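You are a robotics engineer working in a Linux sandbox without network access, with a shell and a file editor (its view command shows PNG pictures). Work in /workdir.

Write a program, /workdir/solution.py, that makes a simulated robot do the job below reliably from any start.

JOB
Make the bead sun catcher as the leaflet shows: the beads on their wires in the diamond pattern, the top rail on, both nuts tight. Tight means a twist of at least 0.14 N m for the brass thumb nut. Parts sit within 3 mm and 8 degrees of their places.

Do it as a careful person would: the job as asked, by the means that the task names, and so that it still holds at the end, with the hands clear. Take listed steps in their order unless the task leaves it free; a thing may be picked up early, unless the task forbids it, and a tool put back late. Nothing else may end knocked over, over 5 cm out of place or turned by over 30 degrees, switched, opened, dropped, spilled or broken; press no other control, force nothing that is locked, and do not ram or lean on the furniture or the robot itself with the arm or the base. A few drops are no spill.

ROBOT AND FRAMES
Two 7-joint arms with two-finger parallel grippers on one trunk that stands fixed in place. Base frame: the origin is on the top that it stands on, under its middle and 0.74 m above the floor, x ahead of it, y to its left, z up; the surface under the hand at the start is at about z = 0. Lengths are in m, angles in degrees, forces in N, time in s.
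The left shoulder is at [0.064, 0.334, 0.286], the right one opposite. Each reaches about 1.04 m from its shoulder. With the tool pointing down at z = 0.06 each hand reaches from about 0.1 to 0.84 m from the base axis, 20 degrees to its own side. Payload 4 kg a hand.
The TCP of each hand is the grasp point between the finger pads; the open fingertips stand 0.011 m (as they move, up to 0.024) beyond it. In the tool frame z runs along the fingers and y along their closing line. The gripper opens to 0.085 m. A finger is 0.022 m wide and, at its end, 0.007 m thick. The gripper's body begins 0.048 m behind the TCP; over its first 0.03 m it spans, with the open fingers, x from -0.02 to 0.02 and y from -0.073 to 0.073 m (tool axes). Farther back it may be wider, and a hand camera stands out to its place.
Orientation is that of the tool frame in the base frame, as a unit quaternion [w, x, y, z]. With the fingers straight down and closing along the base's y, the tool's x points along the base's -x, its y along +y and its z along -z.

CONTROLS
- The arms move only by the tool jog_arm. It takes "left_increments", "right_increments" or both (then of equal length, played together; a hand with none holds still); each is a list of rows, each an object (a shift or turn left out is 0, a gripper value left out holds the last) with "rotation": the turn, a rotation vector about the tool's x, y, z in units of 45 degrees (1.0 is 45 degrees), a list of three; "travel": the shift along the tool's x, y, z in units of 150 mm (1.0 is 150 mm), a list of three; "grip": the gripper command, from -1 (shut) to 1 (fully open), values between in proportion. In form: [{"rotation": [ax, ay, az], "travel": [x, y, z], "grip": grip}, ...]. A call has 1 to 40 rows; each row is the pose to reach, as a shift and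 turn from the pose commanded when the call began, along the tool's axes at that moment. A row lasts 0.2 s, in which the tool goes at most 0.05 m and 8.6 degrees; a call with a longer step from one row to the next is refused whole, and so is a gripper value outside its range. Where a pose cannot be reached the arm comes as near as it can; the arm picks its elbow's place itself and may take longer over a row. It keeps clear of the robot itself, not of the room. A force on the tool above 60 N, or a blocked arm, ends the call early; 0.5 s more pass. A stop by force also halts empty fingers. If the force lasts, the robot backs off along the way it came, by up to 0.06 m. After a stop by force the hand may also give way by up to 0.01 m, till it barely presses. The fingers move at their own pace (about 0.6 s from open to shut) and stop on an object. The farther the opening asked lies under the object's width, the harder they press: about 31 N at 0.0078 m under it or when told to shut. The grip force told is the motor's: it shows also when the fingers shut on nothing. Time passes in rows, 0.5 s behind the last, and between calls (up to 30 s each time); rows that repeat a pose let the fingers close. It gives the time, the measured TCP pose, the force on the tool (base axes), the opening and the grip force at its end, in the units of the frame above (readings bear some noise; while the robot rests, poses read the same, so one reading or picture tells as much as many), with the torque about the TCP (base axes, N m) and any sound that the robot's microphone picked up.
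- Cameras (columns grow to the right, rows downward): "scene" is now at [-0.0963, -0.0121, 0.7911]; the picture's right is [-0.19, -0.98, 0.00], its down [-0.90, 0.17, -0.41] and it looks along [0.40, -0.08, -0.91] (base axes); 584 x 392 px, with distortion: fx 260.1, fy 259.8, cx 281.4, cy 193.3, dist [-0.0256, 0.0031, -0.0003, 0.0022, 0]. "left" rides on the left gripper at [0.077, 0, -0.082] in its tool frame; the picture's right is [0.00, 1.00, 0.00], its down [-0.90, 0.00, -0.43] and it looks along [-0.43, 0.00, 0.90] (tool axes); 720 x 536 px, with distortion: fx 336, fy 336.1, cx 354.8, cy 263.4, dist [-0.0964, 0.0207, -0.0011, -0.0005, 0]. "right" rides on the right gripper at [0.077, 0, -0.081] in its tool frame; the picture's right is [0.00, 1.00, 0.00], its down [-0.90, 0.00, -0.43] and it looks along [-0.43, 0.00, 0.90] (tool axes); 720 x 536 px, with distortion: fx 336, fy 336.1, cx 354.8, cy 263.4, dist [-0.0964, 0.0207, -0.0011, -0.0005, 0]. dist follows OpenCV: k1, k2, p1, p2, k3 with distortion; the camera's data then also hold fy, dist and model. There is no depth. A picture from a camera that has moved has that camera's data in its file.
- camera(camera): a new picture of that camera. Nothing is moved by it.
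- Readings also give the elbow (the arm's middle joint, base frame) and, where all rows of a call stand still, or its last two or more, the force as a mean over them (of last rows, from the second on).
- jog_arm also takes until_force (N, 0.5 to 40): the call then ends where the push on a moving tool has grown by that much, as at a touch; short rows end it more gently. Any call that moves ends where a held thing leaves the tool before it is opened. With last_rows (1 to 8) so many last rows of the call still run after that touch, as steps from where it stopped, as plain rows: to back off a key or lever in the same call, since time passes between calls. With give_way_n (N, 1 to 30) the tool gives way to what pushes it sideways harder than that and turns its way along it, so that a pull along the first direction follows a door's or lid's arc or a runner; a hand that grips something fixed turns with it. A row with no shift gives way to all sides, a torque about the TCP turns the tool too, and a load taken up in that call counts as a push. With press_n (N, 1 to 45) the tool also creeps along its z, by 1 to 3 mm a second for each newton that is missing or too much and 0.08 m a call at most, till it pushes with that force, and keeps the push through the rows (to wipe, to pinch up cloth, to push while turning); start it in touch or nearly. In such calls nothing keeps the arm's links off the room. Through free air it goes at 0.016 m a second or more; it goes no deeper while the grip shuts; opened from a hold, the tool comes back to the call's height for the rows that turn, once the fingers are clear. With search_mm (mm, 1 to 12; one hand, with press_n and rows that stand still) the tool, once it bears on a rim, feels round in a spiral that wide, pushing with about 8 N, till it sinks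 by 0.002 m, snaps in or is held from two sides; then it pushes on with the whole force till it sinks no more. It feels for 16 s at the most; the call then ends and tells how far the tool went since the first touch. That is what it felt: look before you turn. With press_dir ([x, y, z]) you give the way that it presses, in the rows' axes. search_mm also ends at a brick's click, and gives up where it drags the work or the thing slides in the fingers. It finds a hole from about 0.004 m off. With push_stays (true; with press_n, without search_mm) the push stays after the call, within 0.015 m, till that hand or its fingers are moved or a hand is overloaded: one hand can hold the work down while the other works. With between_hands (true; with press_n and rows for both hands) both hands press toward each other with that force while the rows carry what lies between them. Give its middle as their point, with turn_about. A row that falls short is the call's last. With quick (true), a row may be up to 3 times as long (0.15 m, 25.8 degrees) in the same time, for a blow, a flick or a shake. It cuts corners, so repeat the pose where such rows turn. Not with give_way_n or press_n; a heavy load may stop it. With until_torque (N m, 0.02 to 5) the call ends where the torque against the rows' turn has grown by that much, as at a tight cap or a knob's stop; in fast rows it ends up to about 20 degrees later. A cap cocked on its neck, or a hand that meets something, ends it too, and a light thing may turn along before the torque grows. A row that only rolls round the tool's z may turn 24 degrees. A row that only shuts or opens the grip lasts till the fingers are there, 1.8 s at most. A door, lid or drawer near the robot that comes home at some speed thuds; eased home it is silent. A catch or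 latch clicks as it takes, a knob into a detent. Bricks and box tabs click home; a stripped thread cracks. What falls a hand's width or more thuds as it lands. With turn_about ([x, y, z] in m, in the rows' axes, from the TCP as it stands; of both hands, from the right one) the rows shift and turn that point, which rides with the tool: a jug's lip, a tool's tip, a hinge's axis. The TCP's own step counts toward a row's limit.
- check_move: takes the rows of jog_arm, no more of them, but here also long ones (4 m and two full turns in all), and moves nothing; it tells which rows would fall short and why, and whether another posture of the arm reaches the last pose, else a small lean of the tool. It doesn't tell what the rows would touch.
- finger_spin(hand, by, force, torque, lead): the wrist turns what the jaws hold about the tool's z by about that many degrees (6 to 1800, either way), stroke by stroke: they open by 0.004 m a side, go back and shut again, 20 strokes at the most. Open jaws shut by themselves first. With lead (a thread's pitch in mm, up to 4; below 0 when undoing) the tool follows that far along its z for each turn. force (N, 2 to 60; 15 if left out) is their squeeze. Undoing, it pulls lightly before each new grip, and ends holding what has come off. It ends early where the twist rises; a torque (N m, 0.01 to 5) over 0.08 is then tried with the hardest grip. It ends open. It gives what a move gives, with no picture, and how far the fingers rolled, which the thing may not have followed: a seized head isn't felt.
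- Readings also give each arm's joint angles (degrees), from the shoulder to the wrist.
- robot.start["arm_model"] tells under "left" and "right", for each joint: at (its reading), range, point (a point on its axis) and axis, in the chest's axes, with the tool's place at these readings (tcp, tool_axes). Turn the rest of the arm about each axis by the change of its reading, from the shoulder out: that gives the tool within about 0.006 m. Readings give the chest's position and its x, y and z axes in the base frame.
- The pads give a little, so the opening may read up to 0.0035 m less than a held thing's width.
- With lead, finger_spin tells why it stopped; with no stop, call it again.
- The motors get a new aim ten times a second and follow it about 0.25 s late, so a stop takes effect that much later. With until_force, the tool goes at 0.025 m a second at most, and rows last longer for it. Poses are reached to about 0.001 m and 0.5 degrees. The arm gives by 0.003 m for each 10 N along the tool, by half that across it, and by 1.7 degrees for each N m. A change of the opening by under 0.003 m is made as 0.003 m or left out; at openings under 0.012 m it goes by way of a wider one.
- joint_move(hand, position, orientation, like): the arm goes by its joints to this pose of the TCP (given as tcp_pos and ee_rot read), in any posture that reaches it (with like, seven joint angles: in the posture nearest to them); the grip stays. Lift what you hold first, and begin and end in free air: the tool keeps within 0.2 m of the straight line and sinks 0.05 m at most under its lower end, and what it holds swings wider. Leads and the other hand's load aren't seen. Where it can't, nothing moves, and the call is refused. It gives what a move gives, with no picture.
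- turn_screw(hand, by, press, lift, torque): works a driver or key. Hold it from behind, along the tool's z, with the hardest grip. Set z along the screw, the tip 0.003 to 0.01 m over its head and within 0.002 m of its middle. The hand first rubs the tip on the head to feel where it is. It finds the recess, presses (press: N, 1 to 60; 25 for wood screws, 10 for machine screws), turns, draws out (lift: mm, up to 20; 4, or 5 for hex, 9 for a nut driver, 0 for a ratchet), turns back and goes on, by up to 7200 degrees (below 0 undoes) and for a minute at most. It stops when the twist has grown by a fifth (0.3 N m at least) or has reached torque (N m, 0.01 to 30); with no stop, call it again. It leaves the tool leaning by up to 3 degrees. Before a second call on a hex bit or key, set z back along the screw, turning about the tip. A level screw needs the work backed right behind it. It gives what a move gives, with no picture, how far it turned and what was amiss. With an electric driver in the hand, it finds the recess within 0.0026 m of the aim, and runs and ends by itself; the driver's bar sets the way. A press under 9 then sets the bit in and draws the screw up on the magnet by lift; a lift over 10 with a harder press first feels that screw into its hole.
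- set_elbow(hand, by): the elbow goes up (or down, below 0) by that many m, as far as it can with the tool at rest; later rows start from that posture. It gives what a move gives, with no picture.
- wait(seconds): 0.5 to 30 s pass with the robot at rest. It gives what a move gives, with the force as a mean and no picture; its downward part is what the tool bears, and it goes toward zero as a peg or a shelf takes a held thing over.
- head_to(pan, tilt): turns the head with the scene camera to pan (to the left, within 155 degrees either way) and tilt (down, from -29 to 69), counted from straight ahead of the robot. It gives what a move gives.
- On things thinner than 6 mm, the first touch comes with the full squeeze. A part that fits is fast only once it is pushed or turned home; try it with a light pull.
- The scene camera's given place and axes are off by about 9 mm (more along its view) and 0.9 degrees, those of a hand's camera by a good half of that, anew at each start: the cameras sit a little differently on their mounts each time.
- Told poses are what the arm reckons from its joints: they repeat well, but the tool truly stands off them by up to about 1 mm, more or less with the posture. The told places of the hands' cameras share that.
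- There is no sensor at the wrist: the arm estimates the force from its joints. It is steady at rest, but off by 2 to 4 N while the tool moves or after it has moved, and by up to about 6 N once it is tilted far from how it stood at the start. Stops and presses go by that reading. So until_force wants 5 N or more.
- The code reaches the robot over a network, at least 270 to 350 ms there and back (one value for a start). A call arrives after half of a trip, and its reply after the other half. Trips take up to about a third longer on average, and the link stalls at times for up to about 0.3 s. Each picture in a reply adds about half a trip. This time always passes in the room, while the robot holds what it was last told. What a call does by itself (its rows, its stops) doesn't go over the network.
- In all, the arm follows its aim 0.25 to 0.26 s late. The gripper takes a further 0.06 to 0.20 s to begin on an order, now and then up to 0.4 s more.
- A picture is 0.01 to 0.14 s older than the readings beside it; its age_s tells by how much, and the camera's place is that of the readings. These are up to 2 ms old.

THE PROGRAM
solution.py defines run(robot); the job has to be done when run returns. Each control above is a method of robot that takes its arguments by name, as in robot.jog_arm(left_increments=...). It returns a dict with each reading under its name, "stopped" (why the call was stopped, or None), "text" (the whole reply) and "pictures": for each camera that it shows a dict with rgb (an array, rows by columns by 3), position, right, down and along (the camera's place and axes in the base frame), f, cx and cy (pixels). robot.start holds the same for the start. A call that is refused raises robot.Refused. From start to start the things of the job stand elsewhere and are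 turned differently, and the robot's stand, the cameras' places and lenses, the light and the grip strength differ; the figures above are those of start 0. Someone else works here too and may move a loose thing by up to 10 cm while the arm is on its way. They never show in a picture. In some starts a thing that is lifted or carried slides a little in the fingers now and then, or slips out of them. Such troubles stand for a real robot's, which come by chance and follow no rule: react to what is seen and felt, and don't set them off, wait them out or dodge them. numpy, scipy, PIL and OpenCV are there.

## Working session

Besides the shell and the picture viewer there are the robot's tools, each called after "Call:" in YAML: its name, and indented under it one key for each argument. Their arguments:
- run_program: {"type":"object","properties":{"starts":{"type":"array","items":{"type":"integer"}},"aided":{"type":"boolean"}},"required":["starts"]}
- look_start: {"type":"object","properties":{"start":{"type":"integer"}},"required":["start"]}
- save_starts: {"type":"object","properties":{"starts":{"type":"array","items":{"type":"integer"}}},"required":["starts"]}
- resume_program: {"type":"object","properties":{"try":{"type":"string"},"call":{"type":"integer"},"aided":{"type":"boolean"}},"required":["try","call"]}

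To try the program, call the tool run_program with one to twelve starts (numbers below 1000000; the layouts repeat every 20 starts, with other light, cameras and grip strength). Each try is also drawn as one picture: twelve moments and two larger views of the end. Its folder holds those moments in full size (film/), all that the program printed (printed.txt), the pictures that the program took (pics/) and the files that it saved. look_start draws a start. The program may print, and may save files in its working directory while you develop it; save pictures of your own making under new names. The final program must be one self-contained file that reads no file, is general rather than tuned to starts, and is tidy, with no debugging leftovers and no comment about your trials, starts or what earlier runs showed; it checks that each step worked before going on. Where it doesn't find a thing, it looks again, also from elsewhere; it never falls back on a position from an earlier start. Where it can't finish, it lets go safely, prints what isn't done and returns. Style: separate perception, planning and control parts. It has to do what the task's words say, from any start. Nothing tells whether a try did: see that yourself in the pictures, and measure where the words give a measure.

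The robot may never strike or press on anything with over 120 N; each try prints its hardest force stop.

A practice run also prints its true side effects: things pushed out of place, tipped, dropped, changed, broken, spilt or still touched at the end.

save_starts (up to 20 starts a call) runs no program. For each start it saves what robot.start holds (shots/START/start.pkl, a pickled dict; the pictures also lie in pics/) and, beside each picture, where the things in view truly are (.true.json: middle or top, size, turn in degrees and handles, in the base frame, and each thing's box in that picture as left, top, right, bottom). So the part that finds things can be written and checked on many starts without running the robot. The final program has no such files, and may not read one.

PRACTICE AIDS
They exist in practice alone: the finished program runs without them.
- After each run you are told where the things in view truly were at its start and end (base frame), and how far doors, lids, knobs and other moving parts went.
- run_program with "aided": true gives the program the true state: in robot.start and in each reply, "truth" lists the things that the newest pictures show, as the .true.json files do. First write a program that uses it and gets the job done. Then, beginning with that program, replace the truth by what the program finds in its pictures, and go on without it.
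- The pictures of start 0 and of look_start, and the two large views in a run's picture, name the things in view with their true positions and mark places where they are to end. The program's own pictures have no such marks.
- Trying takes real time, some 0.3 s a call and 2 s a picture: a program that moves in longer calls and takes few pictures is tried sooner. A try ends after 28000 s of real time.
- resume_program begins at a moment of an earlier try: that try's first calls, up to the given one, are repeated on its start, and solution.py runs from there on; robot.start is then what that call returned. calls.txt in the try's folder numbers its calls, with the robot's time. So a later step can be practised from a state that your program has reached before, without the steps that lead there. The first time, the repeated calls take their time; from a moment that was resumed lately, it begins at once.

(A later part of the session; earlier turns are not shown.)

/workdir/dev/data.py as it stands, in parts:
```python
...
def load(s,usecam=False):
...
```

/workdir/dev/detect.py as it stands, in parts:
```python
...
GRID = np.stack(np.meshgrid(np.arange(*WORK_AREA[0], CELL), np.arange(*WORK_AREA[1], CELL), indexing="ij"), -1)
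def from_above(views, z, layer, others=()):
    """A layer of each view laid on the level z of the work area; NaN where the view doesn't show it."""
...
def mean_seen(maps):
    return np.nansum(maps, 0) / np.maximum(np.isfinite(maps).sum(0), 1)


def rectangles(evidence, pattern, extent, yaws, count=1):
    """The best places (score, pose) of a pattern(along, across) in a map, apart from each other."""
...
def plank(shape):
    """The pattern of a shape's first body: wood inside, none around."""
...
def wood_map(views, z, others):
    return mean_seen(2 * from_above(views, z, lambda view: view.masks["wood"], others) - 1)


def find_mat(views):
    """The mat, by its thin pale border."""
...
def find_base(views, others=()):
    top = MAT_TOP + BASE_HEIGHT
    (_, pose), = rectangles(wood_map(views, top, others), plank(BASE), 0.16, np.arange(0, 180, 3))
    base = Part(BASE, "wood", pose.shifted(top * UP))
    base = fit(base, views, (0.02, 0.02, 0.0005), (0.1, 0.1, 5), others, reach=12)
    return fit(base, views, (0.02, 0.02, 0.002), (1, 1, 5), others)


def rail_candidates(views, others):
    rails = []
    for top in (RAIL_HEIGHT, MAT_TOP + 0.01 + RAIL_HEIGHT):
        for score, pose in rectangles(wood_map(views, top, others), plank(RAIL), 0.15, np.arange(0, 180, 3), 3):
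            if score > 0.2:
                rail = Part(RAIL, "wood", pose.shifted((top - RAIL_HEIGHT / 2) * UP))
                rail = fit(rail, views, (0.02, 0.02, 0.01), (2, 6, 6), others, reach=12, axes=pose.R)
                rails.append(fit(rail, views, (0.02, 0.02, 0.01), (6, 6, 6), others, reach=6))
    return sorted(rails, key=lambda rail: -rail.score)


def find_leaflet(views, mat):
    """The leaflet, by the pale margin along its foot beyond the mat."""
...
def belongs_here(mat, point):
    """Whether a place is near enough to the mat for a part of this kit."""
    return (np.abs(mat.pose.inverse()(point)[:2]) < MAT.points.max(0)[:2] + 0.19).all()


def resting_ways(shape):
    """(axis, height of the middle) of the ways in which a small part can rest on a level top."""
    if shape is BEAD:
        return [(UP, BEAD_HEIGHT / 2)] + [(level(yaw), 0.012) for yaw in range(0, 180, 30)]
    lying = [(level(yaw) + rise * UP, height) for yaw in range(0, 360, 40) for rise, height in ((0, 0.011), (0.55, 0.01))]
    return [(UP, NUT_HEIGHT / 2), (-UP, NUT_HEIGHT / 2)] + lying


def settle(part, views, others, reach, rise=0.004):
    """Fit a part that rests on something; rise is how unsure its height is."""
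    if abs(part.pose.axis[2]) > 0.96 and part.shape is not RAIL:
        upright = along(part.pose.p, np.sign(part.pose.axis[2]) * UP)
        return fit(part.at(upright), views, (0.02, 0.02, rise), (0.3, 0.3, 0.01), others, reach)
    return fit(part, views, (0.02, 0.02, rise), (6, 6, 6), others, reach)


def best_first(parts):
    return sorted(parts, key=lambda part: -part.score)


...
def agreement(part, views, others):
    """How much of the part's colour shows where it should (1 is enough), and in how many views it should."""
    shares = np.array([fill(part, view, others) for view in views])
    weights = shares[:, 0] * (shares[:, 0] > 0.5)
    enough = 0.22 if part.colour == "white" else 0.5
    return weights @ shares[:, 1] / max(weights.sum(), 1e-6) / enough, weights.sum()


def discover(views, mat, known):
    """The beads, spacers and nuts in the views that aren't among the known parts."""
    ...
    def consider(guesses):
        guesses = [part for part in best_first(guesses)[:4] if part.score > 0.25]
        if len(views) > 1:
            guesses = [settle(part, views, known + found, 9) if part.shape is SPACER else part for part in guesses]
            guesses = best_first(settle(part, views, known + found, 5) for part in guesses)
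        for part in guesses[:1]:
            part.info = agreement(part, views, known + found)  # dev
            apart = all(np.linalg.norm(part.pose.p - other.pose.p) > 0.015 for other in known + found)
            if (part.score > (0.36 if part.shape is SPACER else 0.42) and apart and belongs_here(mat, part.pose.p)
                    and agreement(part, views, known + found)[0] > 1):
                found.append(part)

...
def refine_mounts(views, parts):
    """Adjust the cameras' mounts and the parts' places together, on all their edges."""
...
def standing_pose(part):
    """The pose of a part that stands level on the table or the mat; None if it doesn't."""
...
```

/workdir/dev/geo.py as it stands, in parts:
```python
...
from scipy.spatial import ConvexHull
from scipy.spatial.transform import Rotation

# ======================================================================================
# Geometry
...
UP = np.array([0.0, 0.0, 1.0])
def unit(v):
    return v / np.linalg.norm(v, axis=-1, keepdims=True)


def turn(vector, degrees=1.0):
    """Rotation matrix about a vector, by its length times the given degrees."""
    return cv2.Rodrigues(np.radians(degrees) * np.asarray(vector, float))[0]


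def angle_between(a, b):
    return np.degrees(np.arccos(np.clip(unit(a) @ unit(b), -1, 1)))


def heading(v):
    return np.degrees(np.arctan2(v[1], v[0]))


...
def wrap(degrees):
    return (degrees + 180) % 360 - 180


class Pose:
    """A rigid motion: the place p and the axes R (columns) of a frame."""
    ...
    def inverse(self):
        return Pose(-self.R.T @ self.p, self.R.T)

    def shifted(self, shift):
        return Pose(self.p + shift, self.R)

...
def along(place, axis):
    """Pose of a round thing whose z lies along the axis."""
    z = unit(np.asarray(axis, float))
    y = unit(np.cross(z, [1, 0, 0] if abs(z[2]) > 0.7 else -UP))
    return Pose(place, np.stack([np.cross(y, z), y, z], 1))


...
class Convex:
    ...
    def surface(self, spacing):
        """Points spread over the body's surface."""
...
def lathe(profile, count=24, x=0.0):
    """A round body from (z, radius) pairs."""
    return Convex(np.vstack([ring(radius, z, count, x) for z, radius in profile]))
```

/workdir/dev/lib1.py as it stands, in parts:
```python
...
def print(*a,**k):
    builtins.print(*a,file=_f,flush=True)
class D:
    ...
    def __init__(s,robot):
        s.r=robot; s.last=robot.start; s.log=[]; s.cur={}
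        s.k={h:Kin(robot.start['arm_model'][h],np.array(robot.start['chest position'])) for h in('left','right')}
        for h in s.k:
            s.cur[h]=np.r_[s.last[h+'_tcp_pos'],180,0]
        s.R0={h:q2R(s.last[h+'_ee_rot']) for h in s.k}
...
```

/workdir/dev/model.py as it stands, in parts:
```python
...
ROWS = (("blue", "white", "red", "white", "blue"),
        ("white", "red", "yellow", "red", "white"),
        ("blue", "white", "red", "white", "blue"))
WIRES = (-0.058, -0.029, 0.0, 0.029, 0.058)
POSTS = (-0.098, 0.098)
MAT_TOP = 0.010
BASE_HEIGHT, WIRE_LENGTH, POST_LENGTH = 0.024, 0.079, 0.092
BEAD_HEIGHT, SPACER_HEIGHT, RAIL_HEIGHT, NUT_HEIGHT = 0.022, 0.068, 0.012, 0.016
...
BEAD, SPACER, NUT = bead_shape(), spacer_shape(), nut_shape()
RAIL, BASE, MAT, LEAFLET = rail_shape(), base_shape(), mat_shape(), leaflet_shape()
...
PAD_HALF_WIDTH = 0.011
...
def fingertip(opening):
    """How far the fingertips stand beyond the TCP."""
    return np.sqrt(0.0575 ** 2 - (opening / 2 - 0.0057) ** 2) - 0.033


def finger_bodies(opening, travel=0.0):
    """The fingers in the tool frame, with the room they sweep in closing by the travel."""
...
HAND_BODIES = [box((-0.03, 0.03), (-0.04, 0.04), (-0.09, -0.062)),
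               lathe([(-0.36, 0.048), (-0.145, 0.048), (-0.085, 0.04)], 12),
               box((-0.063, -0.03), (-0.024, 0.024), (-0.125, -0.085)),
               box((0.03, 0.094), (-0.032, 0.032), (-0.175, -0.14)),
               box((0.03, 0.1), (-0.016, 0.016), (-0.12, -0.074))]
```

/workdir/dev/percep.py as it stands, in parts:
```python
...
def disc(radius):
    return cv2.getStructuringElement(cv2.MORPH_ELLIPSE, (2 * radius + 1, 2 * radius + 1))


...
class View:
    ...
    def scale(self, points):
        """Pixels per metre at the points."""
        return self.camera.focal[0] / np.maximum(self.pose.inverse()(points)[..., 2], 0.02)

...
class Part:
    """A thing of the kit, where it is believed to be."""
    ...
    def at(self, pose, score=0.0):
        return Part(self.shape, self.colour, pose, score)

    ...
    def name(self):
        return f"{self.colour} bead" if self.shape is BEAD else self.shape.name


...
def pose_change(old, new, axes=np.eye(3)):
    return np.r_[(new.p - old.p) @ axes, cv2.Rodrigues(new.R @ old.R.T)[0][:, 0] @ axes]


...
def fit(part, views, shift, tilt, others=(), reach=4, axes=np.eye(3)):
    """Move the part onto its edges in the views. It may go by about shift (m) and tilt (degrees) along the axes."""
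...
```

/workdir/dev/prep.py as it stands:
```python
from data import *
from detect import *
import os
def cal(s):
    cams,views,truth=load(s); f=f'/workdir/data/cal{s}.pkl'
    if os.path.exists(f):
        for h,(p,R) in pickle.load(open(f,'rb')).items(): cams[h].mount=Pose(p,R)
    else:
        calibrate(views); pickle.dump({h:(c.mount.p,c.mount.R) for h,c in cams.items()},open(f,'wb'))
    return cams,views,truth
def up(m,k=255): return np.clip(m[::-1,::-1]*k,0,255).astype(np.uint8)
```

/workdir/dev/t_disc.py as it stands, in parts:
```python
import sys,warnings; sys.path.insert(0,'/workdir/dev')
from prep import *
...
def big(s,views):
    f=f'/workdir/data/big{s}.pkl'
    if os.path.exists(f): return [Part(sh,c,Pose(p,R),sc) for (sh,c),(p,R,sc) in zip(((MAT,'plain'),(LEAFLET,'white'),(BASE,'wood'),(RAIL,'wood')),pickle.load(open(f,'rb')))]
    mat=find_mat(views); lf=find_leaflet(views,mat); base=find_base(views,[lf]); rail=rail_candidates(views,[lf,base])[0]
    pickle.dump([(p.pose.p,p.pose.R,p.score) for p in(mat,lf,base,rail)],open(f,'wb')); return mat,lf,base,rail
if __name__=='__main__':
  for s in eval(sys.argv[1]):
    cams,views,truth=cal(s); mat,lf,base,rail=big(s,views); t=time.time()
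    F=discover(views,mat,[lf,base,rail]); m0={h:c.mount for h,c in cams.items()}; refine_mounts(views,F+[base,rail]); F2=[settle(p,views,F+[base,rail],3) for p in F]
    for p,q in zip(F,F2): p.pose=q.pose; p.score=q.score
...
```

```bash
cd /workdir
python - <<'E'
s=open('/workdir/dev/detect.py').read()
s=s.replace('''        guesses = [part for part in best_first(guesses)[:4] if part.score > 0.25]
''','''        guesses = best_first(part for part in guesses if part.score > 0.25)
        guesses = best_first(part for shape in (BEAD, SPACER, NUT) for part in [g for g in guesses if g.shape is shape][:3])
''')
s=s.replace('''def rail_candidates(views, others):
    rails = []
    for top in (RAIL_HEIGHT, MAT_TOP + 0.01 + RAIL_HEIGHT):
        for score, pose in rectangles(wood_map(views, top, others), plank(RAIL), 0.15, np.arange(0, 180, 3), 3):
            if score > 0.2:
''','''def find_rail(views, mat, others):
    rails = []
    for top in (RAIL_HEIGHT, MAT_TOP + 0.007 + RAIL_HEIGHT):
        for score, pose in rectangles(wood_map(views, top, others), plank(RAIL), 0.15, np.arange(0, 180, 3), 3):
            if score > 0.2 and belongs_here(mat, pose.p):
''').replace('''    return sorted(rails, key=lambda rail: -rail.score)
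''','''    return [rail for rail in best_first(rails)[:1] if rail.score > 0.5]
''')
s+='''

def find_clutter(views, mat, known):
    """Cells of the table beside the mat that hold something foreign."""
    coloured = lambda view: 1 - view.masks["plain"]
    cells = mean_seen(from_above(views, 0.01, coloured, known)) > 0.6
    beside = np.abs(mat.pose.inverse()(np.dstack([GRID, np.zeros(GRID.shape[:2])]))[..., 0]) > MAT.points[:, 0].max() + 0.08
    return GRID[cv2.morphologyEx((cells & beside).astype(np.uint8), cv2.MORPH_OPEN, disc(2)) > 0]
'''
open('/workdir/dev/detect.py','w').write(s)
s=open('/workdir/dev/t_disc.py').read()
s=s.replace("rail_candidates(views,[lf,base])[0]","find_rail(views,mat,[lf,base])[0]").replace("settle(p,views,F+[base,rail],3)","settle(p,views,[q for q in F if q is not p]+[base,rail],3)")
open('/workdir/dev/t_disc.py','w').write(s)
E
cat > dev/world.py <<'E'
from detect import *  # dev

# ======================================================================================
# Perception: what is known of the table
# ======================================================================================


class Slot:
    """A place in the sun catcher: which part belongs there, on which pin, and how high its middle sits."""

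    def __init__(self, shape, colour, x, height, pin_length, label):
        self.shape, self.colour, self.label = shape, colour, label
        self.local, self.pin_length = Pose([x, 0, height]), pin_length

    def takes(self, part):
        return part.shape is self.shape and part.colour == self.colour


def assembly_steps():
    """The leaflet's steps, each a list of slots that may be filled in any order."""
    steps = [[Slot(BEAD, colour, x, (row + 0.5) * BEAD_HEIGHT, WIRE_LENGTH, f"{colour} bead of row {row + 1}, wire {k + 1}")
              for k, (colour, x) in enumerate(zip(colours, WIRES))] for row, colours in enumerate(ROWS)]
    steps.append([Slot(SPACER, "brown", x, SPACER_HEIGHT / 2, POST_LENGTH, f"spacer {k + 1}") for k, x in enumerate(POSTS)])
    steps.append([Slot(RAIL, "wood", 0, SPACER_HEIGHT + RAIL_HEIGHT / 2, POST_LENGTH, "top rail")])
    steps.append([Slot(NUT, "gold", x, SPACER_HEIGHT + RAIL_HEIGHT + NUT_HEIGHT / 2, POST_LENGTH, f"nut {k + 1}")
                  for k, x in enumerate(POSTS)])
    return steps


class World:
    """The mat, the leaflet, the base, the loose parts and the slots that are filled."""

    def __init__(self, views):
        self.filled = []
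        self.mat = find_mat(views)
        self.leaflet = find_leaflet(views, self.mat)
        self.base = find_base(views, [self.leaflet])
        self.loose = find_rail(views, self.mat, self.fixed())
        self.loose += discover(views, self.mat, self.things())
        refine_mounts(views, [self.base] + self.loose)
        self.mat = find_mat(views)
        self.survey(views)
        self.clutter = find_clutter(views, self.mat, self.things())

    def seated(self, slot):
        return Part(slot.shape, slot.colour, self.base.pose @ slot.local)

    def fixed(self):
        return [self.leaflet, self.base] + [self.seated(slot) for slot in self.filled]

    def things(self, but=None):
        return self.fixed() + [part for part in self.loose if part is not but]

    def spare(self, slot):
        return [part for part in self.loose if slot.takes(part)]

    def survey(self, views):
        """Forget the loose parts and find everything anew."""
        self.loose = []
        if not self.follow_base(views):
            self.refind_base(views)
        if all(slot.shape is not RAIL for slot in self.filled):
            self.loose = find_rail(views, self.mat, self.fixed())
        self.loose += discover(views, self.mat, self.things())

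    def follow_base(self, views, held=()):
        """Bring the base's place up to date; False if it doesn't show where it was."""
        others = [part for part in self.things() if part is not self.base] + list(held)
        base = fit(self.base.at(levelled(self.base.pose)), views, (0.01, 0.01, 0.0005), (0.1, 0.1, 2), others, reach=9)
        if base.score > 0.36:
            self.base = base
        return base.score > 0.36

    def refind_base(self, views, held=()):
        base = find_base(views, [self.leaflet] + list(held))
        if base.pose.R[:, 0] @ self.base.pose.R[:, 0] < 0:
            base = base.at(base.pose @ Pose(R=turn(UP, 180)))
        before, self.base = self.base, base
        if not self.follow_base(views, held):
            self.base = before
        return self.base is not before

    def review(self, view):
        """Drop the loose parts that are gone from the view, and add those that are new in it."""
        for part in list(self.loose):
            shows, weight = agreement(part, [view], self.things(but=part))
            if weight > 0.7 and shows < 0.7 and view.scale(part.pose.p) > 800:
                self.loose.remove(part)
        if all(part.shape is not RAIL for part in self.things()):
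            self.loose += find_rail([view], self.mat, self.things())
        self.loose += discover([view], self.mat, self.things())

    def sharpen(self, part, view):
        """Measure a loose part in a close view; False if it isn't there as expected."""
        others = self.things(but=part)
        if part.shape is RAIL:
            seen = fit(part, [view], (0.005, 0.005, 0.001), (2, 2, 2), others, reach=8)
        else:
            seen = settle(part, [view], others, 8, 0.0005)
            if part.shape is BEAD:
                turned = best_first(settle(part.at(along(seen.pose.p, axis)), [view], others, 4, 0.001)
                                    for axis, _ in resting_ways(BEAD))[0]
                seen = turned if turned.score > seen.score + 0.08 else seen
        note("sharpen", part.name, part.pose.p, seen.pose.p, seen.pose.axis, seen.score, agreement(seen, [view], others))  # dev
        if seen.score < 0.36 or agreement(seen, [view], others)[0] < 0.9:
            self.loose.remove(part)
            return False
        part.pose, part.score = seen.pose, seen.score
        return True

    def measure_held(self, part, view):
        """The part between the fingers as the view shows it, or None. It may have slid or swung on the pads."""
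        reach = 10 if part.shape is BEAD else 14
        swing = 3 if part.shape is RAIL else 6
        options = dict(shift=(0.004, 0.001, 0.004), tilt=(1, swing, 1), axes=view.tool.R)
        seen = fit(fit(part, [view], reach=reach, **options), [view], **options)
        if seen.score < 0.5:
            slid = [part.at(Pose(part.pose.p + view.tool.R @ [x, 0, z], turn(view.tool.R[:, 1], angle) @ part.pose.R))
                    for x, z, angle in itertools.product((-0.006, 0, 0.006), (-0.006, 0, 0.006), (-15, 0, 15))]
            other = fit(best_first(fit(guess, [view], reach=reach, **options) for guess in slid)[0], [view], **options)
            seen = other if other.score > seen.score + 0.06 else seen
        return seen if seen.score > 0.3 and agreement(seen, [view], ())[0] > 0.9 else None

    def height_error(self, slot, views):
        """How far above its seat the slot's part sits; None if it doesn't show on its pin."""
        part = self.seated(slot)
        others = [other for other in self.things() if other is not self.base
                  and np.linalg.norm(other.pose.p - part.pose.p) > 1e-6]
        guesses = [fit(part.at(part.pose.shifted(rise * UP)), views, (0.001, 0.001, 0.005), (1, 1, 0.5), others, reach=5)
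                   for rise in (0, 0.007, 0.014)]
        seen = max(guesses, key=lambda guess: guess.score - 4 * abs(guess.pose.p[2] - part.pose.p[2]))
        note("seat", slot.label, (seen.pose.p - part.pose.p) * 1000, seen.score, agreement(seen, views, others))  # dev
        if seen.score > 0.3 and agreement(seen, views, others)[0] > 0.9:
            return seen.pose.p[2] - part.pose.p[2]
        return None


def levelled(base_pose):
    return Pose(np.r_[base_pose.p[:2], MAT_TOP + BASE_HEIGHT], turn(UP, heading(base_pose.R[:, 0])))
E
cat > dev/plan.py <<'E'
from world import *  # dev

# ======================================================================================
# Planning
# ======================================================================================

DOWNWARD = np.diag([1.0, -1.0, -1.0])
HOVER = 0.065
WIDTHS = {BEAD: 0.024, SPACER: 0.022, NUT: 0.022, RAIL: 0.028}
TILTS = (0, 10, -10, 20, -20, 30, -30, 37, -37, 45, 53, 60, 66)
# where on the pad a part may be pinched: across it, in from its tip, and what that costs
PAD_SPOTS = ((0, 0.007, 0), (0, 0.0045, 0.3), (0.003, 0.0045, 0.5), (-0.003, 0.0045, 0.5),
             (0.0065, 0.0035, 1.2), (-0.0065, 0.0035, 1.2))
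# the room left beside the fingers, how much wider than the part they open, and what that costs
FITS = ((0.005, 0.014, 0), (0.0025, 0.009, 0.8), (0.001, 0.005, 2.0))


def attitude(yaw, tilt=0.0, roll=0.0):
    """Tool axes: the camera's side points to yaw and is raised by tilt; roll lifts one finger."""
    return turn(UP, yaw) @ DOWNWARD @ turn([roll, tilt, 0])


def attitude_angles(R):
    lean = np.cross(-UP, R[:, 2])
    lean *= angle_between(-UP, R[:, 2]) / max(np.linalg.norm(lean), 1e-9)
    upright = turn(-lean) @ R
    roll, tilt, _ = lean @ upright
    return np.array([heading(upright[:, 0]), tilt, roll])


def hover_over(tool, distance=HOVER):
    return tool.shifted(distance * unit(UP - tool.axis))


class Arm:
    """Kinematics of one arm: a ball shoulder, an elbow and a ball wrist."""

    def __init__(self, model, chest):
        self.at, self.limits = np.array(model["at"]), np.array(model["range"])
        self.points, self.axes = np.array(model["point"]) + chest, np.array(model["axis"])
        self.tool_at = Pose(np.array(model["tcp"]) + chest, np.array(model["tool_axes"]).T)
        self.shoulder, self.foot = self.points[1], self.points[0]
        self.side = np.sign(self.shoulder[1])
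        self.lengths = np.linalg.norm(np.diff([*self.points[1::2], self.tool_at.p], axis=0), axis=1)
        R, signs = np.eye(3), []
        for axis, angle in zip(self.axes, self.at):
            signs.append(np.round((R.T @ axis)[1:].sum()))
            R = turn(axis, angle) @ R
        self.signs, self.tool_in_wrist = np.array(signs), R.T @ self.tool_at.R
        self.swivels = self.side * np.radians([12, 25, 40, 55, -12])

    def tool(self, joints):
        pose = Pose()
        for point, axis, change in zip(self.points, self.axes, joints - self.at):
            R = turn(axis, change)
            pose = pose @ Pose(point - R @ point, R)
        return pose @ self.tool_at

    def joints(self, tool):
        """Joint angles for the pose, one row for each elbow swivel; None if the wrist can't get there."""
        upper, lower, hand = self.lengths
        to_wrist = tool.p - hand * tool.axis - self.shoulder
        span, way = np.linalg.norm(to_wrist), unit(to_wrist)
        out = (upper ** 2 - lower ** 2 + span ** 2) / (2 * span)
        if abs(out) >= upper:
            return None
        above = unit(UP - way[2] * way)
        bend = np.outer(np.cos(self.swivels), above) + np.outer(np.sin(self.swivels), np.cross(above, way))
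        elbow = out * way + np.sqrt(upper ** 2 - out ** 2) * bend
        first, second = unit(elbow), unit(to_wrist - elbow)
        hinge = unit(np.cross(first, second))
        upper_R, lower_R = (np.stack([np.cross(hinge, z), hinge, z], 2) for z in (first, second))
        wrist_R = lower_R.transpose(0, 2, 1) @ tool.R @ self.tool_in_wrist.T
        return np.degrees(np.c_[zyz(upper_R), np.arccos((first * second).sum(1)), zyz(wrist_R)]) * self.signs

    def posture(self, tools):
        """(strain, joint angles at the first pose) of the easiest way to take all the poses; None if there is none."""
        rows = [self.joints(tool) for tool in tools]
        if any(row is None for row in rows):
            return None
        rows = np.array(rows)
        room = np.minimum(rows - self.limits[:, 0], self.limits[:, 1] - rows).min(0)
        room[np.ptp(rows, axis=0) > 100] = 0
        strain = (np.clip(1 - room / [25, 20, 25, 10, 25, 15, 40], 0, 1) ** 2).sum(1) + 0.1 * np.arange(len(room))
        strain += 0.5 * np.clip(1 - np.abs(rows[..., [1, 5]]).min(0) / 15, 0, 1).sum(1)
        strain[(room < [6, 6, 6, 2, 6, 5, 12]).any(1)] = np.inf
        best = strain.argmin()
        return (strain[best], rows[0, best]) if np.isfinite(strain[best]) else None


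def zyz(R):
    return np.c_[np.arctan2(R[:, 1, 2], R[:, 0, 2]), np.arccos(R[:, 2, 2].clip(-1, 1)), np.arctan2(R[:, 2, 1], -R[:, 2, 0])]


@functools.cache
def hand_points(opening, travel=0.0):
    """Points on the hand in the tool frame."""
    fingers = [body.surface(0.003 if body.radius < 0.035 else 0.005) for body in finger_bodies(opening, travel)]
    rest = [body.surface(0.005 if body.radius < 0.1 else 0.012) for body in HAND_BODIES]
    return np.vstack(fingers + rest).astype(np.float32)


class Terrain:
    """The height of everything on the table, for telling whether the hand is clear of it."""

    CELL, CORNER, SIZE = 0.001, np.array([-0.1, -0.75]), (900, 1500)

    def __init__(self, world, arms, but=None):
        self.heights = np.zeros(self.SIZE, np.float32)
        for part in [world.mat] + world.things(but):
            for body in part.shape.bodies:
                self.add(body, part.pose)
        for arm in arms:
            self.add(ARM_FOOT, Pose(arm.foot * [1, 1, 0]))
        for body in TRUNK_BODIES:
            self.add(body, Pose())
        for shift in itertools.product((0, self.CELL), repeat=2):
            cells = self.cells(world.clutter + shift)
            self.heights[cells] = np.maximum(self.heights[cells], 0.04)
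        self.grown = {}

    def cells(self, points):
        return tuple(((points[:, :2] - self.CORNER) / self.CELL + 0.5).astype(int).clip(0, np.array(self.SIZE) - 1).T)

    def add(self, body, pose):
        rows, columns = (slice(index.min(), index.max() + 1) for index in self.cells(pose(body.points)))
        xy = np.stack(np.mgrid[rows, columns], -1) * self.CELL + self.CORNER
        normals = body.planes[:, :3] @ pose.R.T
        rise = np.where(np.abs(normals[:, 2]) < 1e-6, 1e-6, normals[:, 2])
        limits = (normals @ pose.p - body.planes[:, 3] - xy @ normals[:, :2].T) / rise
        top, bottom = limits[..., rise > 0].min(-1), limits[..., rise < 0].max(-1)
        self.heights[rows, columns] = np.maximum(self.heights[rows, columns], np.where(top >= bottom, top, 0))

    def headroom(self, points, margin):
        """The least height of the points over what lies within the margin beside them."""
        if margin not in self.grown:
            self.grown[margin] = cv2.dilate(self.heights, disc(round(margin / self.CELL)))
        return (points[:, 2] - self.grown[margin][self.cells(points)]).min()

    def clear(self, tools, points, margin):
        return all(self.headroom(tool(points), margin) > 0.0015 for tool in tools)


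class Move:
    """One part's trip: the hand, where it grips, and where it lets go (on a slot's pin, or on the mat)."""

    def __init__(self, hand, part, grasp, width, opening):
        self.hand, self.part, self.grasp, self.width, self.opening = hand, part, grasp, width, opening
        self.held = grasp.inverse() @ part.pose
        self.slot = self.release = None
        self.cost = 0.0


def grasps(part):
    """(cost, tool pose, width) of the ways to pinch a part."""
    width, pose = WIDTHS[part.shape], part.pose
    if part.shape is RAIL:
        upper = np.sign(pose.axis[2])
        for way, x, tilt in itertools.product((1, -1), (0, 0.0145, 0.0435, 0.075, -0.0145, -0.0435, -0.075), (0, 12, -12)):
            R = pose.R * [way, -way * upper, -upper] @ turn([0, tilt, 0])
            depth = 0.004 - PAD_HALF_WIDTH * np.sin(np.radians(abs(tilt)))
            yield abs(x) * 25 + abs(tilt) / 12, Pose(pose([x, 0, 0]) - R[:, 2] * (fingertip(width) - depth), R), width
        return
    upright = abs(pose.axis[2]) > 0.97
    if part.shape is SPACER:
        places = [(0.02 * np.sign(pose.axis[2]), 0)] if upright else [(0.018, 0), (-0.018, 0), (0, 0.3)]
    else:
        places = [(0.0, 0)] if part.shape is BEAD else [(0.003, 0)] + [(0.001, 0.2)] * (upright and pose.axis[2] < 0)
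    sides = [(yaw, width) for yaw in (range(0, 360, 10) if upright else heading(pose.axis) + np.array([0, 180]))]
    if part.shape is BEAD and not upright:
        sides += [(heading(pose.axis) + yaw, BEAD_HEIGHT + 0.003) for yaw in (90, 270)]
    for (z, extra), (yaw, width), tilt in itertools.product(places, sides, TILTS):
        R = attitude(yaw, tilt)
        for x, depth, cost in PAD_SPOTS:
            if not (x and abs(tilt) < 20 and upright):
                yield extra + cost + (tilt / 60) ** 2, Pose(pose([0, 0, z]) - R @ [x, 0, fingertip(width) - depth], R), width


def top_in_hand(shape, held):
    """The direction, in the tool frame, that has to point up when the held part goes on."""
    if shape is NUT:
        return held.axis
    pinch = np.array([0, 0, fingertip(WIDTHS[shape])])
    if shape is SPACER and abs((pinch - held.p) @ held.axis) > 0.012:
        return held.axis * np.sign((pinch - held.p) @ held.axis)
    return -held.axis * np.sign(held.axis[2] + 1e-9)


def tilt_for(direction):
    """The tool's tilt at which a direction of the tool frame points up."""
    return np.degrees(np.arctan2(direction[0], -direction[2]))


def release_heights(slot):
    """(height of the part's middle over the base, cost) of where a part may be let go on its pin."""
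    seat, half = slot.local.p[2], slot.shape.points[:, 2].max()
    if slot.shape is NUT:
        return [(slot.pin_length + half - 0.002, 0)]
    depths = {BEAD: (0.034, 0.026, 0.018), SPACER: (0.07, 0.045, 0.03), RAIL: (0.03,)}[slot.shape]
    return [(max(seat + 0.001, slot.pin_length + half - depth), 0.5 * k) for k, depth in enumerate(depths)]


def entry_pose(slot, base, held, R, gap):
    """The tool pose with the held part's lower end the gap above the tip of the slot's pin."""
    middle = base([slot.local.p[0], 0, slot.pin_length + slot.shape.points[:, 2].max() + gap])
    return Pose(middle - R @ held.p, R)


class Planner:
    """Chooses the hand, the grip and the way of letting go for the next part."""

    def __init__(self, world, hands):
        self.world, self.hands = world, hands
        self.failed = []

    def terrain(self, but=None):
        return Terrain(self.world, [hand.arm for hand in self.hands], but)

    def ruled_out(self, hand, tool):
        return any(hand is other and np.linalg.norm(tool.p - pose.p) < 0.015
                   and np.linalg.norm(pose_change(pose, tool)[3:]) < np.radians(16) for other, pose in self.failed)

    def reach(self, hand, tool, hover):
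        """(strain, joint angles) for coming down to a pose; None if the hand can't."""
        if self.ruled_out(hand, tool):
            return None
        return hand.arm.posture([tool, hover, hover.shifted(0.07 * UP)])

    def best_move(self, parts, slot, hands=None):
        """The cheapest move that brings one of the parts to the slot, or nearer to being fit for it."""
        best = None
        for part in sorted(parts, key=lambda part: -abs(part.pose.axis[2])):
            move = self.move_for(part, slot, hands or self.hands, best.cost if best else np.inf)
            best = move or best
        return best

    def move_for(self, part, slot, hands, limit):
        terrain, endings, best = self.terrain(but=part), {}, None
        for cost, grasp, width in sorted(grasps(part), key=lambda option: option[0]):
            if cost >= limit:
                break
            fits = self.room_for(terrain, grasp, width)
            for hand in hands if fits else ():
                posture = self.reach(hand, grasp, hover_over(grasp))
                if not posture:
                    continue
                margin, opening, tightness = fits
                move = Move(hand, part, grasp, width, opening)
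                move.cost = (cost + tightness + posture[0] + hand.effort(posture[1])
                             + 8 * max(0, -hand.arm.side * grasp.p[1] - 0.1))
                if move.cost >= limit:
                    continue
                top = top_in_hand(part.shape, move.held)
                key = hand.name, tuple(np.round(np.r_[move.held.p, top / 20], 3))
                if key not in endings:
                    endings[key] = self.endings(move, slot, terrain)
                for end_cost, joints, release, goal in endings[key]:
                    total = move.cost + end_cost + abs(joints[6] - posture[1][6]) / 250
                    if total < limit:
                        limit, best = total, (move, release, goal)
        if best:
            move, move.release, move.slot = best
            move.cost = limit
            return move
        return None

    @staticmethod
    def room_for(terrain, grasp, width):
        """(margin, opening, cost) of the roomiest way to bring the fingers to a grasp; None if there is none."""
        path = [hover_over(grasp, distance) for distance in (0, 0.01, 0.025, 0.045, HOVER)]
        found = None
        for margin, wider, cost in reversed(FITS):
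            if not terrain.clear(path, hand_points(width + wider, wider), margin):
                break
            found = margin, width + wider, cost
        return found

    def endings(self, move, slot, terrain):
        """(cost, joint angles, tool pose, slot or None) of the ways to let go of the part that the move holds."""
        options = self.on_pin(move, slot, terrain) if slot else []
        return options or self.on_mat(move, terrain)

    def on_pin(self, move, slot, terrain):
        top, base = top_in_hand(slot.shape, move.held), self.world.base.pose
        tilt = tilt_for(top)
        if abs(top[1]) > 0.3 or abs(tilt) > 62 or slot.shape is NUT and (abs(tilt) > 3 or abs(move.held.p[0]) > 0.001):
            return []
        points, options = hand_points(move.width + 0.008, 0.008), []
        for yaw in (0, 180) if slot.shape is RAIL else range(0, 360, 15):
            R = attitude(heading(base.R[:, 0]) + yaw, tilt)
            hover = entry_pose(slot, base, move.held, R, 0.015)
            for height, cost in release_heights(slot):
                release = Pose(base([slot.local.p[0], 0, height]) - R @ move.held.p, R)
                if terrain.clear([release], points, 0.003):
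                    posture = self.reach(move.hand, release, hover)
                    if posture:
                        cost += posture[0] + 1.5 * (tilt / 45) ** 2 + 8 * max(0, -move.hand.arm.side * release.p[1] - 0.1)
                        options.append((cost, posture[1], release, slot))
                    break
        return options

    def on_mat(self, move, terrain):
        """Ways to put the part on a free spot of the mat: upright if that can be done, else lying."""
        shape, held = move.part.shape, move.held
        top = top_in_hand(shape, held)
        slack = (0,) if shape in (SPACER, RAIL) else (0, 12, -12)
        ways = [(tilt_for(top) + off, 5 + abs(off) / 10) for off in slack if abs(top[1]) < 0.3]
        if shape is not RAIL:
            ways += [(wrap(tilt_for(top) + quarter + off), 10 + abs(off) / 10) for quarter in (90, -90) for off in slack]
        if abs(top[1]) >= 0.3:
            ways = [(0, 10)]
        points, options = hand_points(move.width + 0.012, 0.012), []
        for tilt, cost in ways:
            R = attitude(0, tilt)
            under = -((held(shape.points) @ R.T)[:, 2]).min()
            drop = max(0.0005, 0.002 - under - (points @ R.T)[:, 2].min())
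            if drop > 0.005 or (options and cost > options[0][0] + 2):
                continue
            for spot, yaw in itertools.product(self.free_spots(terrain, shape, move.hand), range(0, 360, 30)):
                R = attitude(yaw, tilt)
                release = Pose(np.r_[(spot - R @ held.p)[:2], spot[2] + under + drop], R)
                hover = hover_over(release)
                roomy = terrain.headroom(release(held(shape.skin)), 0.012) > 0
                if roomy and terrain.clear([release, hover], points, 0.005):
                    posture = self.reach(move.hand, release, hover)
                    if posture:
                        options.append((cost + 300 * drop + posture[0], posture[1], release, None))
        return options

    def free_spots(self, terrain, shape, hand):
        """Up to three places on the mat, within the hand's easy reach, with the most room around them."""
        if not hasattr(terrain, "room"):
            flat = np.abs(terrain.heights - MAT_TOP) < 0.001
            terrain.room = cv2.distanceTransform(flat.astype(np.uint8), cv2.DIST_L2, 5)[::5, ::5] * terrain.CELL
        xy = np.stack(np.indices(terrain.room.shape), -1) * 5 * terrain.CELL + terrain.CORNER
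        easy = (np.linalg.norm(xy - hand.arm.shoulder[:2], axis=2) > 0.28) & (hand.arm.side * xy[..., 1] > -0.15)
        room, spots_found = terrain.room * easy, []
        while len(spots_found) < 3 and room.max() > 0.028:
            spot = xy[np.unravel_index(room.argmax(), room.shape)]
            spots_found.append(np.r_[spot, MAT_TOP])
            room[np.linalg.norm(xy - spot, axis=2) < 0.06] = 0
        return spots_found
E
python - <<'E'
s=open('/workdir/dev/model.py').read()
s+='''ARM_FOOT = lathe([(0, 0.052), (0.36, 0.052)])
TRUNK_BODIES = [lathe([(0, 0.055), (0.045, 0.055)]), lathe([(0, 0.05), (0.12, 0.05)]), lathe([(0, 0.02), (0.7, 0.02)])]
'''
open('/workdir/dev/model.py','w').write(s)
s=open('/workdir/dev/geo.py').read()
s=s.replace("from scipy.spatial.transform import Rotation\n","from scipy.spatial.transform import Rotation\nfrom devlog import note  # dev\n")
open('/workdir/dev/geo.py','w').write(s)
E
cat > dev/devlog.py <<'E'
import numpy as np, os, time
_f=None; clock=[0.0]
def fmt(a):
    if isinstance(a,np.ndarray): return '['+' '.join(fmt(x) for x in a)+']'
    if isinstance(a,(tuple,list)): return '('+' '.join(fmt(x) for x in a)+')'
    if isinstance(a,(float,np.floating)): return ('%.4f'%a if abs(a)<1 else '%.1f'%a)
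    return str(a)
def note(*a):
    global _f
    if _f is None: _f=open('log.txt','a') if 'runs' in os.getcwd() else open('/tmp/devlog.txt','w')
    print('%.0f'%clock[0],*[fmt(x) for x in a],file=_f,flush=True)
E
cat > dev/t_plan.py <<'E'
import sys; sys.path.insert(0,'/workdir/dev')
from prep import *
from plan import *
import types
SH={s.name:s for s in(BEAD,SPACER,NUT,RAIL,BASE,MAT,LEAFLET)}
def pk(p): return (p.shape.name,p.colour,p.pose.p,p.pose.R,p.score)
def un(t): return Part(SH[t[0]],t[1],Pose(t[2],t[3]),t[4])
def world(s):
    f=f'/workdir/data/world{s}.pkl'
    if not os.path.exists(f):
        cams,views,truth=cal(s); w=World(views); pickle.dump(([pk(p) for p in [w.mat,w.leaflet,w.base]+w.loose],w.clutter),open(f,'wb'))
    P,c=pickle.load(open(f,'rb')); w=World.__new__(World); w.mat,w.leaflet,w.base,*w.loose=map(un,P); w.clutter=c; w.filled=[]
    return w
class H:
    def __init__(s,n,S): s.name=n; s.arm=Arm(S['arm_model'][n],np.array(S['chest position']))
    def effort(s,q): return 0
if __name__=='__main__':
  for s in eval(sys.argv[1]):
    w=world(s); S=pickle.load(open(f'/workdir/shots/{s}/start.pkl','rb')); hands=[H(n,S) for n in('left','right')]; P=Planner(w,hands); out=[]; t0=time.time(); tm=0
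    inv=[sum(p.shape is k for p in w.loose) for k in(BEAD,SPACER,NUT,RAIL)]
    for step in assembly_steps():
        for slot in step:
            for k in range(4):
                t=time.time(); m=P.best_move(w.spare(slot),slot); tm=max(tm,time.time()-t)
                if not m:
                    out.append(f'FAIL {slot.label} '+str([(p.pose.p.round(3).tolist(),round(p.pose.axis[2],2)) for p in w.spare(slot)]).replace('np.float64','')); w.filled.append(slot)
                    if w.spare(slot): w.loose.remove(w.spare(slot)[0])
                    break
                if m.cost>2.2: out.append(f"{m.part.name.replace(' bead','')}({m.part.pose.p[0]:.2f},{m.part.pose.p[1]:.2f},{angle_between(m.part.pose.axis,UP):.0f}){m.hand.name[0]} t{attitude_angles(m.grasp.R)[1]:.0f}>{attitude_angles(m.release.R)[1]:.0f}{'' if m.slot else 'MAT'} c{m.cost:.1f}")
                if m.slot: w.loose.remove(m.part); w.filled.append(slot); break
                m.part.pose=m.release@m.held; m.part.pose=standing_pose(m.part) or m.part.pose
    print(s,inv,'%.0fs/%.0f'%(time.time()-t0,tm),' | '.join(out),flush=True)
E
export OMP_NUM_THREADS=1 OPENBLAS_NUM_THREADS=1; timeout 550 python dev/t_plan.py 'range(0,10)' > /tmp/a 2>&1 & timeout 550 python dev/t_plan.py 'range(10,20)' > /tmp/b 2>&1; wait; cat /tmp/a /tmp/b
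```

```text
Traceback (most recent call last):
  File "/workdir/dev/t_plan.py", line 24, in <module>
    t=time.time(); m=P.best_move(w.spare(slot),slot); tm=max(tm,time.time()-t)
                     ~~~~~~~~~~~^^^^^^^^^^^^^^^^^^^^
  File "/workdir/dev/plan.py", line 233, in best_move
    move = self.move_for(part, slot, hands or self.hands, best.cost if best else np.inf)
  File "/workdir/dev/plan.py", line 239, in move_for
    for cost, grasp, width in sorted(grasps(part), key=lambda option: option[0]):
                              ~~~~~~^^^^^^^^^^^^^^^^^^^^^^^^^^^^^^^^^^^^^^^^^^^^
  File "/workdir/dev/plan.py", line 168, in grasps
    places = [(0.0, 0)] if part.shape is BEAD else [(0.003, 0)] + [(0.001, 0.2)] * (upright and pose.axis[2] < 0)
                                                                  ~~~~~~~~~~~~~~~^~~~~~~~~~~~~~~~~~~~~~~~~~~~~~~~
TypeError: can't multiply sequence by non-int of type 'numpy.bool'
Traceback (most recent call last):
  File "/workdir/dev/t_plan.py", line 24, in <module>
    t=time.time(); m=P.best_move(w.spare(slot),slot); tm=max(tm,time.time()-t)
                     ~~~~~~~~~~~^^^^^^^^^^^^^^^^^^^^
  File "/workdir/dev/plan.py", line 233, in best_move
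    move = self.move_for(part, slot, hands or self.hands, best.cost if best else np.inf)
  File "/workdir/dev/plan.py", line 239, in move_for
    for cost, grasp, width in sorted(grasps(part), key=lambda option: option[0]):
                              ~~~~~~^^^^^^^^^^^^^^^^^^^^^^^^^^^^^^^^^^^^^^^^^^^^
  File "/workdir/dev/plan.py", line 168, in grasps
    places = [(0.0, 0)] if part.shape is BEAD else [(0.003, 0)] + [(0.001, 0.2)] * (upright and pose.axis[2] < 0)
                                                                  ~~~~~~~~~~~~~~~^~~~~~~~~~~~~~~~~~~~~~~~~~~~~~~~
TypeError: can't multiply sequence by non-int of type 'numpy.bool'
```

```bash
cd /workdir; ls; ls dev; wc -l dev/*.py
```

```text
data
dev
mont.py
pics
runs
shots
solution.py
start0
v
__pycache__
data.py
detect.py
devlog.py
dims.py
geo.py
kin0.py
lib0.py
lib1.py
model.py
ortho.py
percep.py
plan.py
prep.py
show.py
t_disc.py
t_plan.py
world.py
   35 dev/data.py
  340 dev/detect.py
   11 dev/devlog.py
   18 dev/dims.py
  129 dev/geo.py
   23 dev/kin0.py
   42 dev/lib0.py
   51 dev/lib1.py
  126 dev/model.py
   18 dev/ortho.py
  257 dev/percep.py
  342 dev/plan.py
   11 dev/prep.py
    7 dev/show.py
   25 dev/t_disc.py
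   32 dev/t_plan.py
  139 dev/world.py
 1606 total
```

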